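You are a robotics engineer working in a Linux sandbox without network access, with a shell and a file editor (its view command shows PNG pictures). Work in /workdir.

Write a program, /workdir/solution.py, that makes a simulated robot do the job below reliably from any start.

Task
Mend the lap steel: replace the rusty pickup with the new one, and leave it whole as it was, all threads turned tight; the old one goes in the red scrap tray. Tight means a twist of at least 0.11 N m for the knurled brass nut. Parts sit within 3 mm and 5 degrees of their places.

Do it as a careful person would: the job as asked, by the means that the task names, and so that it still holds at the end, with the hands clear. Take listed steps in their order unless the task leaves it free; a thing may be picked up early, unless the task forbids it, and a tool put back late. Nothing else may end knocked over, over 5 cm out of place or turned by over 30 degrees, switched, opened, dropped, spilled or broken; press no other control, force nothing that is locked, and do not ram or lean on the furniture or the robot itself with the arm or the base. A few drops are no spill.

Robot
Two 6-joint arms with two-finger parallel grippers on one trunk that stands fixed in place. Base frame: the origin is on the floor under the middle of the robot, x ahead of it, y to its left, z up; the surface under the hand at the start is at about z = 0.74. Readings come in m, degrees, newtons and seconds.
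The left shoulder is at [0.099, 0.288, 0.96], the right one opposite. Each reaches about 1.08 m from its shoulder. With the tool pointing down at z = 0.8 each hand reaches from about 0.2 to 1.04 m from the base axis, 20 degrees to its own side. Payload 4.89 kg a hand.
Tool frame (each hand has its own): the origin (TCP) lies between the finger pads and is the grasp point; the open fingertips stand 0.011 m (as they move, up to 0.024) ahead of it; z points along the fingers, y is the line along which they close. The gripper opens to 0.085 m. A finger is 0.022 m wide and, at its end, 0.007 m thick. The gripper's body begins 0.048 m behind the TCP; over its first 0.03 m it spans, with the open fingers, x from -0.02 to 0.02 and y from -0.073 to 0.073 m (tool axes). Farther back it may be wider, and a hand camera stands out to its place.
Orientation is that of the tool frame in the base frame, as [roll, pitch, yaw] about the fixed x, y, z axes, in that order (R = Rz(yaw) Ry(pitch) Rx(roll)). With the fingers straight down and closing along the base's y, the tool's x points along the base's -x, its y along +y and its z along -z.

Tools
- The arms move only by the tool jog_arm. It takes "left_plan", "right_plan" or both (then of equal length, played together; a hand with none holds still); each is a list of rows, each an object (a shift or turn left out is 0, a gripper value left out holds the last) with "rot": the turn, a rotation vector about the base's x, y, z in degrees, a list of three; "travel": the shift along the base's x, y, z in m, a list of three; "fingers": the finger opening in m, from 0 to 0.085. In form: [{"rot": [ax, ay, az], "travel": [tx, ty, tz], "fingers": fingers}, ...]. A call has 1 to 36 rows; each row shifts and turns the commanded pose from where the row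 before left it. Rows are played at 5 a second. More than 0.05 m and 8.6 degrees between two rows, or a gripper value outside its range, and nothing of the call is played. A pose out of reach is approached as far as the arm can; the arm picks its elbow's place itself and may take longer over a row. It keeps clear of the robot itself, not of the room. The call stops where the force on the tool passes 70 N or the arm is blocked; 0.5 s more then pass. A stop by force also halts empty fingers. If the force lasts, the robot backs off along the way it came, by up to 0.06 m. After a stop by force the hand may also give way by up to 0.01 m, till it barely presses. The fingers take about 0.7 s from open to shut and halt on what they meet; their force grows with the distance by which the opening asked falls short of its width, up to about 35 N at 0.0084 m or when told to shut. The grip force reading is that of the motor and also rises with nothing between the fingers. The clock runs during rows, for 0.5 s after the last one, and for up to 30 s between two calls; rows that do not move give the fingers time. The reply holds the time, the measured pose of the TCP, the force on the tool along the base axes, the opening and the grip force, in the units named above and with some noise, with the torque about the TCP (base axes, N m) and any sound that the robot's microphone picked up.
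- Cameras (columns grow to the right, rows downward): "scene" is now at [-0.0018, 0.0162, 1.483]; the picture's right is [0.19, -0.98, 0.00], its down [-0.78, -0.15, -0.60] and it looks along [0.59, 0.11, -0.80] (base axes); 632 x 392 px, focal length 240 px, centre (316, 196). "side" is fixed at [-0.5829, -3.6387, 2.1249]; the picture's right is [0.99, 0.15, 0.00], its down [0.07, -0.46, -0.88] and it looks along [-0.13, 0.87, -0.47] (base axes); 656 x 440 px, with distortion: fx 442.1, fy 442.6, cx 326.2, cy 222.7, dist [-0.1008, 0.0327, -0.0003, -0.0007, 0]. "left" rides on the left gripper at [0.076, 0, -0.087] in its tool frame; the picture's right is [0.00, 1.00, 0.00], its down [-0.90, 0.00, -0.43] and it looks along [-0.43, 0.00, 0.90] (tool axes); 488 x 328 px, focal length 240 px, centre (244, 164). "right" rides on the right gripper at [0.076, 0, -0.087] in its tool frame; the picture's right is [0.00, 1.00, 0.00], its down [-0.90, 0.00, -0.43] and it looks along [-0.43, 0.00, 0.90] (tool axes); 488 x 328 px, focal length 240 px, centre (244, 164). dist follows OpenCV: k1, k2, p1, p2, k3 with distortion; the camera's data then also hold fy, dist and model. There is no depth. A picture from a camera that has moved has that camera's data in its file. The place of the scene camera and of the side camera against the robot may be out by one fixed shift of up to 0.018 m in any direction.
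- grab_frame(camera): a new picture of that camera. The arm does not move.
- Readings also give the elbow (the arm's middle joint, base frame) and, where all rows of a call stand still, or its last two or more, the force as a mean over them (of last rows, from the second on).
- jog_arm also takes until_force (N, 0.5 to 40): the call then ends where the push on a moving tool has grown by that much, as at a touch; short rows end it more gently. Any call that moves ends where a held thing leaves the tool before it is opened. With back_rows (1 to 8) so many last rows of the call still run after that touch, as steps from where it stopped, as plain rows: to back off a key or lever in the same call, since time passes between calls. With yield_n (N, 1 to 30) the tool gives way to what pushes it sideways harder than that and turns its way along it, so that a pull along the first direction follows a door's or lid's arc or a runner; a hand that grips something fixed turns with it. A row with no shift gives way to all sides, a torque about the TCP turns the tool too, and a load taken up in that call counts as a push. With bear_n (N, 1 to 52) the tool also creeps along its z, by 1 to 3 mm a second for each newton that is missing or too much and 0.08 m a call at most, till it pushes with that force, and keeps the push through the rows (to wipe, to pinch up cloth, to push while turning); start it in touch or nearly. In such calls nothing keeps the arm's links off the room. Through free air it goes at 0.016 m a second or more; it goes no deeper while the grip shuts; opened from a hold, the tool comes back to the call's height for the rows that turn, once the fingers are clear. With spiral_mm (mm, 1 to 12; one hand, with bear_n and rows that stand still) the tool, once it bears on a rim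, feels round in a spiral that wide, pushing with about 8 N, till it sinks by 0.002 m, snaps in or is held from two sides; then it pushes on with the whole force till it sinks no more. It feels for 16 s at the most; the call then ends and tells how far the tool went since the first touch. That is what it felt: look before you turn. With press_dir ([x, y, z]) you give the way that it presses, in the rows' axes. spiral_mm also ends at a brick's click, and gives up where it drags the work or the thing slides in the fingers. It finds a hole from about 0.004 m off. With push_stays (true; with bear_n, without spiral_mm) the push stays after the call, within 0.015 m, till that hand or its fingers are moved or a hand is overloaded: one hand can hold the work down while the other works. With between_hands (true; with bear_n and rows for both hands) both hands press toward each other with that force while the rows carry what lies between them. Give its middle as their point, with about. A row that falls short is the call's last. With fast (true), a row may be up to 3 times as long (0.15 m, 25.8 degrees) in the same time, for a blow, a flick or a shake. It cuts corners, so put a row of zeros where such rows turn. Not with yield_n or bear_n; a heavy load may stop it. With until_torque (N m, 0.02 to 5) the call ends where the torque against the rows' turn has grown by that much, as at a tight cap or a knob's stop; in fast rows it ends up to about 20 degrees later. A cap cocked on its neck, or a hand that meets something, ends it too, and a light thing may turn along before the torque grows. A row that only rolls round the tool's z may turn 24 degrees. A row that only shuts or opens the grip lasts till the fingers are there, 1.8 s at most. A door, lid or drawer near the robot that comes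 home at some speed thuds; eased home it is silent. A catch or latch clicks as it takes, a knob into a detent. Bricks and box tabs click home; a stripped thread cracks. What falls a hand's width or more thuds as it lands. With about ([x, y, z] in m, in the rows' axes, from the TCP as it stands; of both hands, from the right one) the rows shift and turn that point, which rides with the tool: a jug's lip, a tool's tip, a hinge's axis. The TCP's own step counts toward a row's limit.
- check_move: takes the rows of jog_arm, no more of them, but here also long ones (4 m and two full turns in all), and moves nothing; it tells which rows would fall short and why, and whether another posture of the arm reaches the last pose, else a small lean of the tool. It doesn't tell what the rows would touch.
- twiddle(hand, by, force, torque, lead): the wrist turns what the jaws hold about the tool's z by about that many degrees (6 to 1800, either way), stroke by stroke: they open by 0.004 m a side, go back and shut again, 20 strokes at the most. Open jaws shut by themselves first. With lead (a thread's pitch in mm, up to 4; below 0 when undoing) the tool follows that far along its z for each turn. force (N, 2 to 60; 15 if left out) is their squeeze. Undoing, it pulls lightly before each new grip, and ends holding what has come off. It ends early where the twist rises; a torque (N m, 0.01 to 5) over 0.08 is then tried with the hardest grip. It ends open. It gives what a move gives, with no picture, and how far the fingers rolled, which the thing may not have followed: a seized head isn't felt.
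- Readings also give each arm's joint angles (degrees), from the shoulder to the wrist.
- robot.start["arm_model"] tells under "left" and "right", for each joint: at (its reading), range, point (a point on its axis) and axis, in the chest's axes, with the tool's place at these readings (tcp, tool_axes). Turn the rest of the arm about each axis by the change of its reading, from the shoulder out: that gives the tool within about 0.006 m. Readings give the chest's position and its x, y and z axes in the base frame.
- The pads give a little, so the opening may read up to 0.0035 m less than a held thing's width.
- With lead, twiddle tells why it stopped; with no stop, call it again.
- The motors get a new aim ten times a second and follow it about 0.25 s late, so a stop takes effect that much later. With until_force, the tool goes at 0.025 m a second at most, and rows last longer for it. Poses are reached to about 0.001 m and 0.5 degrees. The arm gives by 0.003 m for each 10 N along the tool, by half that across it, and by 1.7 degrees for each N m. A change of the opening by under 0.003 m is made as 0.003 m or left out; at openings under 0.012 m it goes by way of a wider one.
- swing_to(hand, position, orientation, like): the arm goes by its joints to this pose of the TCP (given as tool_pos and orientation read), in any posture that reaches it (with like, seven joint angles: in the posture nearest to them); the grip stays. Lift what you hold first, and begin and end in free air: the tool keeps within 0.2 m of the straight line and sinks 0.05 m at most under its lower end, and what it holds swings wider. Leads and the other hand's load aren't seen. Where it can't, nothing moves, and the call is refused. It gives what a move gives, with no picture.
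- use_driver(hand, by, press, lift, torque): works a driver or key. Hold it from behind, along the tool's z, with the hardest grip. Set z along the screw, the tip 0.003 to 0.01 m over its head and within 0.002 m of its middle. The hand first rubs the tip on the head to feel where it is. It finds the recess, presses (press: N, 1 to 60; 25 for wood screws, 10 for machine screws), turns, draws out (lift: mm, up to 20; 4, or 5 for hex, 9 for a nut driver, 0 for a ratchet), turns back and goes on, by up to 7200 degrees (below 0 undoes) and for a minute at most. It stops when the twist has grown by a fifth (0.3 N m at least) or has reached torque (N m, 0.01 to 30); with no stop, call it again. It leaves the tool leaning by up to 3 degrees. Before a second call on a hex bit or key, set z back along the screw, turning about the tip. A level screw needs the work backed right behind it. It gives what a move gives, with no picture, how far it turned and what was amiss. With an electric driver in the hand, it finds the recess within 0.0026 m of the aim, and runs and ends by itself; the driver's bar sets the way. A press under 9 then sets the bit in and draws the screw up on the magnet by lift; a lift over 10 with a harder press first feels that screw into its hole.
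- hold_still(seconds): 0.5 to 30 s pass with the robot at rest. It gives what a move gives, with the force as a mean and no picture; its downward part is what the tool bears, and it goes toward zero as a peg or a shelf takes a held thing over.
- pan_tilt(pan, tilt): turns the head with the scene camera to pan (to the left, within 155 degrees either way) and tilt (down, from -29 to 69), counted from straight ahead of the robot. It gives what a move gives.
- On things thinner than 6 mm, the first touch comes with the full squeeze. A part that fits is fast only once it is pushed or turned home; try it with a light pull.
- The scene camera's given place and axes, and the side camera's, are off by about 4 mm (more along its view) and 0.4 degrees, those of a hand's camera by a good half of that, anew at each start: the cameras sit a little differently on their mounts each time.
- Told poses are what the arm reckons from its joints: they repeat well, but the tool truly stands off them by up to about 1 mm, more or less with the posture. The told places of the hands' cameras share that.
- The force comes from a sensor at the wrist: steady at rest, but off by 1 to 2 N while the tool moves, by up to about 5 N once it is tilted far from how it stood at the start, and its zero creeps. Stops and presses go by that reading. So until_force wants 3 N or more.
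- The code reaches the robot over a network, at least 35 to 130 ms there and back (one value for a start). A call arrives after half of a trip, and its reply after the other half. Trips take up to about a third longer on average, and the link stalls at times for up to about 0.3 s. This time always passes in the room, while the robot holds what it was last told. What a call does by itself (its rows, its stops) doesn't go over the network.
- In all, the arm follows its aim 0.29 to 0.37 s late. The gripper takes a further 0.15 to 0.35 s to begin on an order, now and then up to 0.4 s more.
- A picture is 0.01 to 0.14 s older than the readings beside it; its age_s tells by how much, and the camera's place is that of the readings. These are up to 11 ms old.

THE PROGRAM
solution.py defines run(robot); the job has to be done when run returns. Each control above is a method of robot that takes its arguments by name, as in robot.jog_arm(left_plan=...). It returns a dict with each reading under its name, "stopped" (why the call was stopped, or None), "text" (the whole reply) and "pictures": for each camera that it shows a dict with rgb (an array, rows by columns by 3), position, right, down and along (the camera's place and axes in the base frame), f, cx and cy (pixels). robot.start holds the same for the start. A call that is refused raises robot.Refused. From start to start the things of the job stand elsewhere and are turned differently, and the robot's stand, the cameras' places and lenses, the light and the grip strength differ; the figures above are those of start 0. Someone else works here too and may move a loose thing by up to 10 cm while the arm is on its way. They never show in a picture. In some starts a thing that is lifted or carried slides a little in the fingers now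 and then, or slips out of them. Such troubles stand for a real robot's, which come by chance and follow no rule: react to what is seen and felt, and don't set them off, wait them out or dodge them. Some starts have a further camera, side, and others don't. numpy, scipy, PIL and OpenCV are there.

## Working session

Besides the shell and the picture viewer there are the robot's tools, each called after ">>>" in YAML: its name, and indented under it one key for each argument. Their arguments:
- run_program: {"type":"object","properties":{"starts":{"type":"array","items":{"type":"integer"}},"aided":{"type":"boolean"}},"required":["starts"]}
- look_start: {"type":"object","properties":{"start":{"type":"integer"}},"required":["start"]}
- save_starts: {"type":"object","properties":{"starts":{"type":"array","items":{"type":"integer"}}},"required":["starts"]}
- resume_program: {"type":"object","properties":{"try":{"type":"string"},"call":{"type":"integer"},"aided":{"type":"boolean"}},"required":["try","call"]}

Start 0 reads:
time: 0.0
left_tool_pos: [0.5865, 0.4364, 0.9903]
left_orientation: [180.0, 0.1, 180.0]
left_ft_force: [0.0, 0.0, 0.0]
left_wrist_torque: [0.0, 0.0, 0.0]
left_width: 0.0853
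left_gripper_force: 0.0
left_joint angles: [-16.5, 6.3, 0.0, 106.2, 112.6, 90.0, -16.5]
left_elbow: [0.107, 0.4269, 1.3822]
right_tool_pos: [0.5522, -0.0951, 1.0619]
right_orientation: [180.0, 0.0, 180.0]
right_ft_force: [0.0, 0.0, 0.0]
right_wrist_torque: [0.0, 0.0, 0.0]
right_width: 0.0853
right_gripper_force: 0.0
right_joint angles: [20.3, 12.0, 0.0, 88.5, 100.6, 90.0, 20.3]
right_elbow: [0.1409, -0.383, 1.376]
chest position: [-0.0002, -0.0001, 0.9599]
chest axes: [[1.0, 0.0, 0.0], [0.0, 1.0, 0.0], [0.0, 0.0, 1.0]]
head pan, tilt: [10.9, 52.9]
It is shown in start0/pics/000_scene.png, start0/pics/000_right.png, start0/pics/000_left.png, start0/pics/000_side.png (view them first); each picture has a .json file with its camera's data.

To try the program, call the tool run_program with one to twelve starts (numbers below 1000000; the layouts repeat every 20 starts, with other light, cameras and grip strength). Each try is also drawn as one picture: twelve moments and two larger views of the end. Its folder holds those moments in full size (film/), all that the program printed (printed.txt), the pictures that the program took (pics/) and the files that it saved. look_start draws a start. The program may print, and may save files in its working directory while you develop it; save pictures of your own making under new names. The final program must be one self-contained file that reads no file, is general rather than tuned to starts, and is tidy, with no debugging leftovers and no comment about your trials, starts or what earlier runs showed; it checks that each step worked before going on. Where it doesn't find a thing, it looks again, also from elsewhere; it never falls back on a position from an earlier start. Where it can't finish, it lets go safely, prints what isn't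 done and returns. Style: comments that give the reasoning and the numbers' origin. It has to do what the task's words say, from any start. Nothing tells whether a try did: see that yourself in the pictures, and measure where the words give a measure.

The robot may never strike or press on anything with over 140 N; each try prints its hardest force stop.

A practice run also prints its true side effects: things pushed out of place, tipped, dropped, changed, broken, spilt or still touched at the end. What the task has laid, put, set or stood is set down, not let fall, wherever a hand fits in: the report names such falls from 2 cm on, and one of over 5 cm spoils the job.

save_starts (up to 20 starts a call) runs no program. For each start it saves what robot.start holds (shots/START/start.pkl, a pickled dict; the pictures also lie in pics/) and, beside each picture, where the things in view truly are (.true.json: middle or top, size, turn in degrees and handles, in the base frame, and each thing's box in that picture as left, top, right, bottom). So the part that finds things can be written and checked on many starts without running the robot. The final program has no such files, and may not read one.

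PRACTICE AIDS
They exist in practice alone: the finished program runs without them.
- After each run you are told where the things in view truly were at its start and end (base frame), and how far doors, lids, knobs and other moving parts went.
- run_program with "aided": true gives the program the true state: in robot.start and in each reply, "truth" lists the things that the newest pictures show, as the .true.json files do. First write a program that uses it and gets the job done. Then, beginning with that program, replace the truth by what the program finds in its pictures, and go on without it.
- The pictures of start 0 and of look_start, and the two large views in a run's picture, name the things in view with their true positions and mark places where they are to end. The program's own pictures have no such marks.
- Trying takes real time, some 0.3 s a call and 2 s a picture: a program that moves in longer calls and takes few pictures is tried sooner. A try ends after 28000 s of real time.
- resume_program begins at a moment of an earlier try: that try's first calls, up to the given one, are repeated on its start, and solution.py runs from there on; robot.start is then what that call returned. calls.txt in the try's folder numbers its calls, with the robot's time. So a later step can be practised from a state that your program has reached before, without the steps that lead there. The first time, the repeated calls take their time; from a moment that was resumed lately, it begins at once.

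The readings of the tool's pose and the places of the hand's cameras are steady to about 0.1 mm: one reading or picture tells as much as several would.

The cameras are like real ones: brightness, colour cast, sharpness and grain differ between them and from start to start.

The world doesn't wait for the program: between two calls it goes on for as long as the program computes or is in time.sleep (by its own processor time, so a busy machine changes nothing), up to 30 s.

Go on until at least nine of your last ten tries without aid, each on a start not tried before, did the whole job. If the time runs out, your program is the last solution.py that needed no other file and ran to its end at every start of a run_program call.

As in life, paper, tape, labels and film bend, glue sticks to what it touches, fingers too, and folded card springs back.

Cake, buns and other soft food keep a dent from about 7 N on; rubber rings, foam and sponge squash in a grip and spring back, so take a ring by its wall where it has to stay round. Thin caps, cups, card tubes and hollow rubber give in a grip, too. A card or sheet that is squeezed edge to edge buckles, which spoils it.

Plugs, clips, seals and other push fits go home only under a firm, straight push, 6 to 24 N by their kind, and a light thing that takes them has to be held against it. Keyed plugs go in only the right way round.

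```bash
cd /workdir && ls -laR . | head -50 && cat start0/pics/*.json && nproc && free -g
```

```text
.:
total 16
drwxr-xr-x  4 agent agent 4096 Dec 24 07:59 .
drwxr-xr-x 22 root  root  4096 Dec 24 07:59 ..
drwxr-xr-x  2 agent agent 4096 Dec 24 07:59 pics
drwxr-xr-x  3 agent agent 4096 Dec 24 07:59 start0

./pics:
total 8
drwxr-xr-x 2 agent agent 4096 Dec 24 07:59 .
drwxr-xr-x 4 agent agent 4096 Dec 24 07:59 ..

./start0:
total 12
drwxr-xr-x 3 agent agent 4096 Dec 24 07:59 .
drwxr-xr-x 4 agent agent 4096 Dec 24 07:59 ..
drwxr-xr-x 2 agent agent 4096 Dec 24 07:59 pics

./start0/pics:
total 1336
drwxr-xr-x 2 agent agent   4096 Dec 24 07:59 .
drwxr-xr-x 3 agent agent   4096 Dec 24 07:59 ..
-rw-r--r-- 1 agent agent    195 Jan  1  1970 000_left.json
-rw-r--r-- 1 agent agent 242353 Jan  1  1970 000_left.png
-rw-r--r-- 1 agent agent    197 Jan  1  1970 000_right.json
-rw-r--r-- 1 agent agent 242231 Jan  1  1970 000_right.png
-rw-r--r-- 1 agent agent    196 Jan  1  1970 000_scene.json
-rw-r--r-- 1 agent agent 366636 Jan  1  1970 000_scene.png
-rw-r--r-- 1 agent agent    279 Jan  1  1970 000_side.json
-rw-r--r-- 1 agent agent 482108 Jan  1  1970 000_side.png
{"position": [0.5101, 0.4355, 1.0778], "right": [-0.0012, 1.0, 0.0004], "down": [0.9026, 0.0009, 0.4306], "along": [0.4306, 0.0009, -0.9026], "f": 240.1, "cx": 244.0, "cy": 164.0, "age_s": 0.053}{"position": [0.4765, -0.0948, 1.1484], "right": [-0.0012, 1.0, -0.0004], "down": [0.9028, 0.0013, 0.4299], "along": [0.4299, 0.0002, -0.9028], "f": 240.1, "cx": 244.0, "cy": 164.0, "age_s": 0.036}{"position": [-0.0018, 0.0162, 1.483], "right": [0.1889, -0.982, 0.0], "down": [-0.7832, -0.1507, -0.6032], "along": [0.5924, 0.114, -0.7976], "f": 239.8, "cx": 316.0, "cy": 196.0, "age_s": 0.041}{"position": [-0.5829, -3.6387, 2.1249], "right":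 [0.9887, 0.1497, 0.0], "down": [0.0702, -0.4639, -0.8831], "along": [-0.1322, 0.8732, -0.4691], "f": 442.1, "cx": 326.2, "cy": 222.7, "fy": 442.6, "dist": [-0.1008, 0.0327, -0.0003, -0.0007, 0], "model": "radial", "age_s": 0.071}2
               total        used        free      shared  buff/cache   available
Mem:               3           0           3           0           0           3
Swap:              0           0           0
```

View /workdir/start0/pics/000_scene.png

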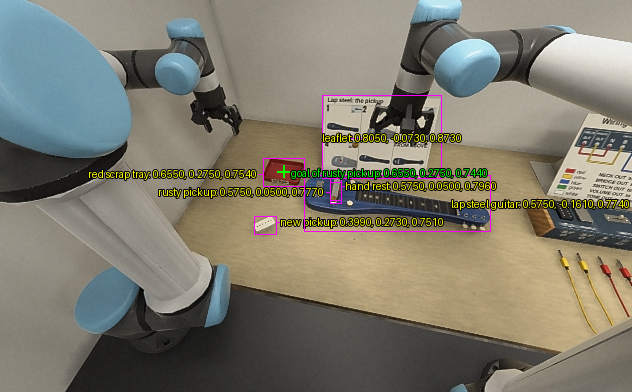

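View /workdir/start0/pics/000_right.png

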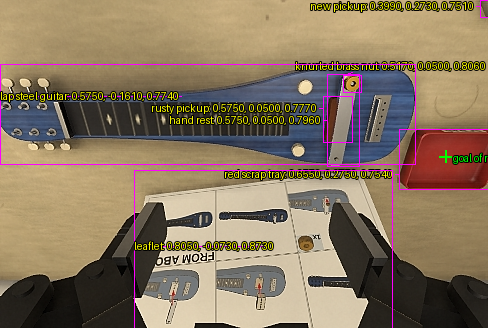

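View /workdir/start0/pics/000_left.png

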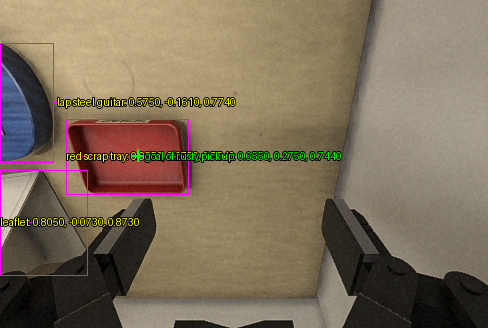

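View /workdir/start0/pics/000_side.png

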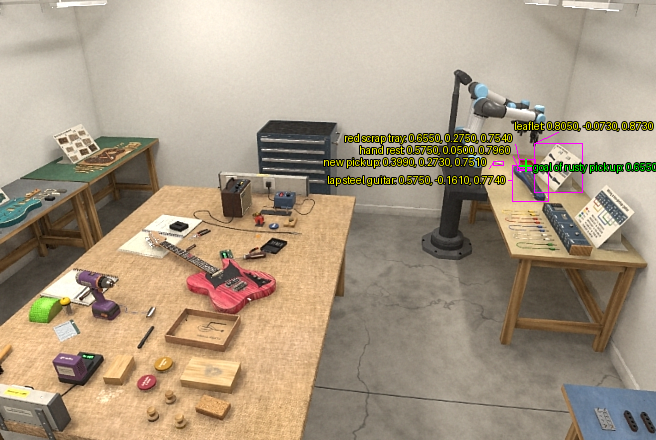

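>>> save_starts:
  starts: [0,1,2,3,4,5,6,7,8,9,10,11,12,13,14,15,16,17,18,19]

```text
shots/0: start.pkl, pics/000_scene.true.json, pics/000_right.true.json, pics/000_left.true.json, pics/000_side.true.json
shots/1: start.pkl, pics/000_scene.true.json, pics/000_right.true.json, pics/000_left.true.json, pics/000_side.true.json
shots/2: start.pkl, pics/000_scene.true.json, pics/000_right.true.json, pics/000_left.true.json, pics/000_side.true.json
shots/3: start.pkl, pics/000_scene.true.json, pics/000_right.true.json, pics/000_left.true.json, pics/000_side.true.json
shots/4: start.pkl, pics/000_scene.true.json, pics/000_right.true.json, pics/000_left.true.json, pics/000_side.true.json
shots/5: start.pkl, pics/000_scene.true.json, pics/000_right.true.json, pics/000_left.true.json, pics/000_side.true.json
shots/6: start.pkl, pics/000_scene.true.json, pics/000_right.true.json, pics/000_left.true.json, pics/000_side.true.json
shots/7: start.pkl, pics/000_scene.true.json, pics/000_right.true.json, pics/000_left.true.json, pics/000_side.true.json
shots/8: start.pkl, pics/000_scene.true.json, pics/000_right.true.json, pics/000_left.true.json, pics/000_side.true.json
shots/9: start.pkl, pics/000_scene.true.json, pics/000_right.true.json, pics/000_left.true.json, pics/000_side.true.json
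shots/10: start.pkl, pics/000_scene.true.json, pics/000_right.true.json, pics/000_left.true.json, pics/000_side.true.json
shots/11: start.pkl, pics/000_scene.true.json, pics/000_right.true.json, pics/000_left.true.json, pics/000_side.true.json
shots/12: start.pkl, pics/000_scene.true.json, pics/000_right.true.json, pics/000_left.true.json, pics/000_side.true.json
shots/13: start.pkl, pics/000_scene.true.json, pics/000_right.true.json, pics/000_left.true.json, pics/000_side.true.json
shots/14: start.pkl, pics/000_scene.true.json, pics/000_right.true.json, pics/000_left.true.json, pics/000_side.true.json
shots/15: start.pkl, pics/000_scene.true.json, pics/000_right.true.json, pics/000_left.true.json, pics/000_side.true.json
shots/16: start.pkl, pics/000_scene.true.json, pics/000_right.true.json, pics/000_left.true.json, pics/000_side.true.json
shots/17: start.pkl, pics/000_scene.true.json, pics/000_right.true.json, pics/000_left.true.json, pics/000_side.true.json
shots/18: start.pkl, pics/000_scene.true.json, pics/000_right.true.json, pics/000_left.true.json, pics/000_side.true.json
shots/19: start.pkl, pics/000_scene.true.json, pics/000_right.true.json, pics/000_left.true.json, pics/000_side.true.json
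```

```bash
cd /workdir && ls shots/0 shots/0/pics && cat shots/0/pics/000_right.true.json && echo && cat shots/0/pics/000_scene.true.json && python3 -c "
import pickle
s=pickle.load(open('shots/0/start.pkl','rb'))
for k,v in s.items():
    if k=='pictures':
        for c,p in v.items(): print(c,{a:(b.shape if a=='rgb' else b) for a,b in p.items()})
    else: print(k,':',v)
"; python3 -V; python3 -c "import cv2,scipy,numpy;print(cv2.__version__,scipy.__version__,numpy.__version__)"; pip list 2>/dev/null
```

```text
shots/0:
pics
start.pkl

shots/0/pics:
000_left.json
000_left.png
000_left.true.json
000_right.json
000_right.png
000_right.true.json
000_scene.json
000_scene.png
000_scene.true.json
000_side.json
000_side.png
000_side.true.json
{"time_s": 0.0, "things": [{"name": "new pickup", "centre": [0.399, 0.273, 0.751], "size": [0.034, 0.07, 0.022], "yaw": 42.0, "tilt": 0, "foot_top_z": [0.74, 0.762], "box": [480, 0, 488, 17]}, {"name": "hand rest", "centre": [0.575, 0.05, 0.796], "size": [0.022, 0.14, 0.01], "yaw": -90.0, "tilt": 0, "foot_top_z": [0.791, 0.801], "box": [327, 74, 359, 166]}, {"name": "knurled brass nut", "centre": [0.517, 0.05, 0.806], "size": [0.02, 0.019, 0.011], "yaw": -90.0, "tilt": 0, "foot_top_z": [0.8, 0.811], "box": [343, 75, 361, 92]}, {"name": "rusty pickup", "centre": [0.575, 0.05, 0.777], "size": [0.034, 0.07, 0.022], "yaw": -90.0, "tilt": 0, "foot_top_z": [0.766, 0.788], "box": [323, 96, 352, 142]}, {"name": "scrap", "top": [0.655, 0.275, 0.744], "size": [0.144, 0.104], "yaw": -90.0}, {"name": "red scrap tray", "centre": [0.655, 0.275, 0.754], "size": [0.15, 0.11, 0.028], "yaw": -90.0, "tilt": 0, "foot_top_z": [0.74, 0.768], "box": [399, 129, 488, 189]}, {"name": "lap steel guitar", "centre": [0.575, -0.161, 0.774], "size": [0.662, 0.158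, 0.068], "yaw": -90.0, "tilt": 0, "foot_top_z": [0.74, 0.807], "box": [0, 64, 415, 164]}, {"name": "leaflet", "centre": [0.805, -0.073, 0.873], "size": [0.42, 0.193, 0.265], "yaw": -82.0, "tilt": 0, "foot_top_z": [0.74, 1.005], "box": [134, 170, 392, 328]}]}
{"time_s": 0.0, "things": [{"name": "new pickup", "centre": [0.399, 0.273, 0.751], "size": [0.034, 0.07, 0.022], "yaw": 42.0, "tilt": 0, "foot_top_z": [0.74, 0.762], "box": [254, 216, 276, 234]}, {"name": "hand rest", "centre": [0.575, 0.05, 0.796], "size": [0.022, 0.14, 0.01], "yaw": -90.0, "tilt": 0, "foot_top_z": [0.791, 0.801], "box": [330, 173, 341, 203]}, {"name": "knurled brass nut", "centre": [0.517, 0.05, 0.806], "size": [0.02, 0.019, 0.011], "yaw": -90.0, "tilt": 0, "foot_top_z": [0.8, 0.811]}, {"name": "rusty pickup", "centre": [0.575, 0.05, 0.777], "size": [0.034, 0.07, 0.022], "yaw": -90.0, "tilt": 0, "foot_top_z": [0.766, 0.788], "box": [330, 182, 341, 200]}, {"name": "scrap", "top": [0.655, 0.275, 0.744], "size": [0.144, 0.104], "yaw": -90.0}, {"name": "red scrap tray", "centre": [0.655, 0.275, 0.754], "size": [0.15, 0.11, 0.028], "yaw": -90.0, "tilt": 0, "foot_top_z": [0.74, 0.768], "box": [263, 158, 304, 186]}, {"name": "lap steel guitar", "centre": [0.575, -0.161, 0.774], "size": [0.662, 0.158, 0.068], "yaw": -90.0, "tilt": 0, "foot_top_z": [0.74, 0.807], "box": [304, 175, 490, 231]}, {"name": "leaflet", "centre": [0.805, -0.073, 0.873], "size": [0.42, 0.193, 0.265], "yaw": -82.0, "tilt": 0, "foot_top_z": [0.74, 1.005], "box": [322, 95, 441, 178]}]}stopped : None
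text : time: 0.0
left_tool_pos: [0.5865, 0.4364, 0.9903]
left_orientation: [180.0, 0.1, 180.0]
left_ft_force: [0.0, 0.0, 0.0]
left_wrist_torque: [0.0, 0.0, 0.0]
left_width: 0.0853
left_gripper_force: 0.0
left_joint angles: [-16.5, 6.3, 0.0, 106.2, 112.6, 90.0, -16.5]
left_elbow: [0.107, 0.4269, 1.3822]
right_tool_pos: [0.5522, -0.0951, 1.0619]
right_orientation: [180.0, 0.0, 180.0]
right_ft_force: [0.0, 0.0, 0.0]
right_wrist_torque: [0.0, 0.0, 0.0]
right_width: 0.0853
right_gripper_force: 0.0
right_joint angles: [20.3, 12.0, 0.0, 88.5, 100.6, 90.0, 20.3]
right_elbow: [0.1409, -0.383, 1.376]
chest position: [-0.0002, -0.0001, 0.9599]
chest axes: [[1.0, 0.0, 0.0], [0.0, 1.0, 0.0], [0.0, 0.0, 1.0]]
head pan, tilt: [10.9, 52.9]
time : 0.0
left_tool_pos : [0.5865, 0.4364, 0.9903]
left_orientation : [180.0, 0.1, 180.0]
left_ft_force : [0.0, 0.0, 0.0]
left_wrist_torque : [0.0, 0.0, 0.0]
left_width : 0.0853
left_gripper_force : 0.0
left_joint angles : [-16.5, 6.3, 0.0, 106.2, 112.6, 90.0, -16.5]
left_elbow : [0.107, 0.4269, 1.3822]
right_tool_pos : [0.5522, -0.0951, 1.0619]
right_orientation : [180.0, 0.0, 180.0]
right_ft_force : [0.0, 0.0, 0.0]
right_wrist_torque : [0.0, 0.0, 0.0]
right_width : 0.0853
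right_gripper_force : 0.0
right_joint angles : [20.3, 12.0, 0.0, 88.5, 100.6, 90.0, 20.3]
right_elbow : [0.1409, -0.383, 1.376]
chest position : [-0.0002, -0.0001, 0.9599]
chest axes : [[1.0, 0.0, 0.0], [0.0, 1.0, 0.0], [0.0, 0.0, 1.0]]
head pan, tilt : [10.9, 52.9]
scene {'position': array([-0.0018,  0.0162,  1.483 ]), 'right': array([ 0.1889, -0.982 ,  0.    ]), 'down': array([-0.7832, -0.1507, -0.6032]), 'along': array([ 0.5924,  0.114 , -0.7976]), 'f': 239.8, 'cx': 316.0, 'cy': 196.0, 'age_s': 0.041, 'rgb': (392, 632, 3)}
right {'position': array([ 0.4765, -0.0948,  1.1484]), 'right': array([-1.2e-03,  1.0e+00, -4.0e-04]), 'down': array([0.9028, 0.0013, 0.4299]), 'along': array([ 4.299e-01,  2.000e-04, -9.028e-01]), 'f': 240.1, 'cx': 244.0, 'cy': 164.0, 'age_s': 0.036, 'rgb': (328, 488, 3)}
left {'position': array([0.5101, 0.4355, 1.0778]), 'right': array([-1.2e-03,  1.0e+00,  4.0e-04]), 'down': array([9.026e-01, 9.000e-04, 4.306e-01]), 'along': array([ 4.306e-01,  9.000e-04, -9.026e-01]), 'f': 240.1, 'cx': 244.0, 'cy': 164.0, 'age_s': 0.053, 'rgb': (328, 488, 3)}
side {'position': array([-0.5829, -3.6387,  2.1249]), 'right': array([0.9887, 0.1497, 0.    ]), 'down': array([ 0.0702, -0.4639, -0.8831]), 'along': array([-0.1322,  0.8732, -0.4691]), 'f': 442.1, 'cx': 326.2, 'cy': 222.7, 'fy': 442.6, 'dist': array([-0.1008,  0.0327, -0.0003, -0.0007,  0.    ]), 'model': 'radial', 'age_s': 0.071, 'rgb': (440, 656, 3)}
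arm_model : {'left': {'at': [-16.52, 6.33, 0.0, 106.19, 112.6, 90.0, -16.51], 'range': [[-170.0, 170.0], [-95.0, 112.0], [0.0, 0.0], [2.0, 164.0], [-66.0, 273.0], [-170.0, 170.0], [-175.0, 175.0]], 'point': [[0.06, 0.42, 0.0], [0.0992, 0.2877, 0.0], [0.0992, 0.2877, 0.0], [0.1069, 0.4266, 0.4224], [0.4541, 0.5296, 0.2722], [0.4902, 0.4078, 0.2722], [0.5862, 0.4363, 0.1724]], 'axis': [[0.0, 0.0, -1.0], [-0.2843, 0.9587, 0.0], [0.0, 0.0, 0.0], [-0.2843, 0.9587, 0.0], [0.2843, -0.9587, 0.0], [0.9587, 0.2843, 0.0013], [-0.0012, -0.0004, 1.0]], 'slides': [False, False, False, False, False, False, False], 'tcp': [0.5864, 0.4363, 0.0303], 'tool_axes': [[-1.0, -0.0002, -0.0012], [-0.0002, 1.0, 0.0004], [0.0012, 0.0004, -1.0]]}, 'right': {'at': [20.29, 12.04, 0.0, 88.51, 100.58, 90.02, 20.29], 'range': [[-170.0, 170.0], [-95.0, 112.0], [0.0, 0.0], [2.0, 164.0], [-66.0, 273.0], [-170.0, 170.0], [-175.0, 175.0]], 'point': [[0.06, -0.42, 0.0], [0.0121, -0.2906, 0.0], [0.0121, -0.2906, 0.0], [0.1407, -0.3827, 0.4156], [0.5022, -0.249, 0.3439], [0.4581, -0.1299, 0.3439], [0.552, -0.0952, 0.2439]], 'axis': [[0.0, 0.0, 1.0], [-0.3469, 0.9379, 0.0], [0.0, 0.0, 0.0], [-0.3469, 0.9379, 0.0], [0.3469, -0.9379, 0.0], [-0.9379, -0.3469, -0.0005], [0.0006, -0.0002, -1.0]], 'slides': [False, False, False, False, False, False, False], 'tcp': [0.5521, -0.0953, 0.1019], 'tool_axes': [[-1.0, 0.0, -0.0006], [0.0, 1.0, -0.0002], [0.0006, -0.0002, -1.0]]}}
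Python 3.13.15
4.12.0 1.16.1 2.3.5
```

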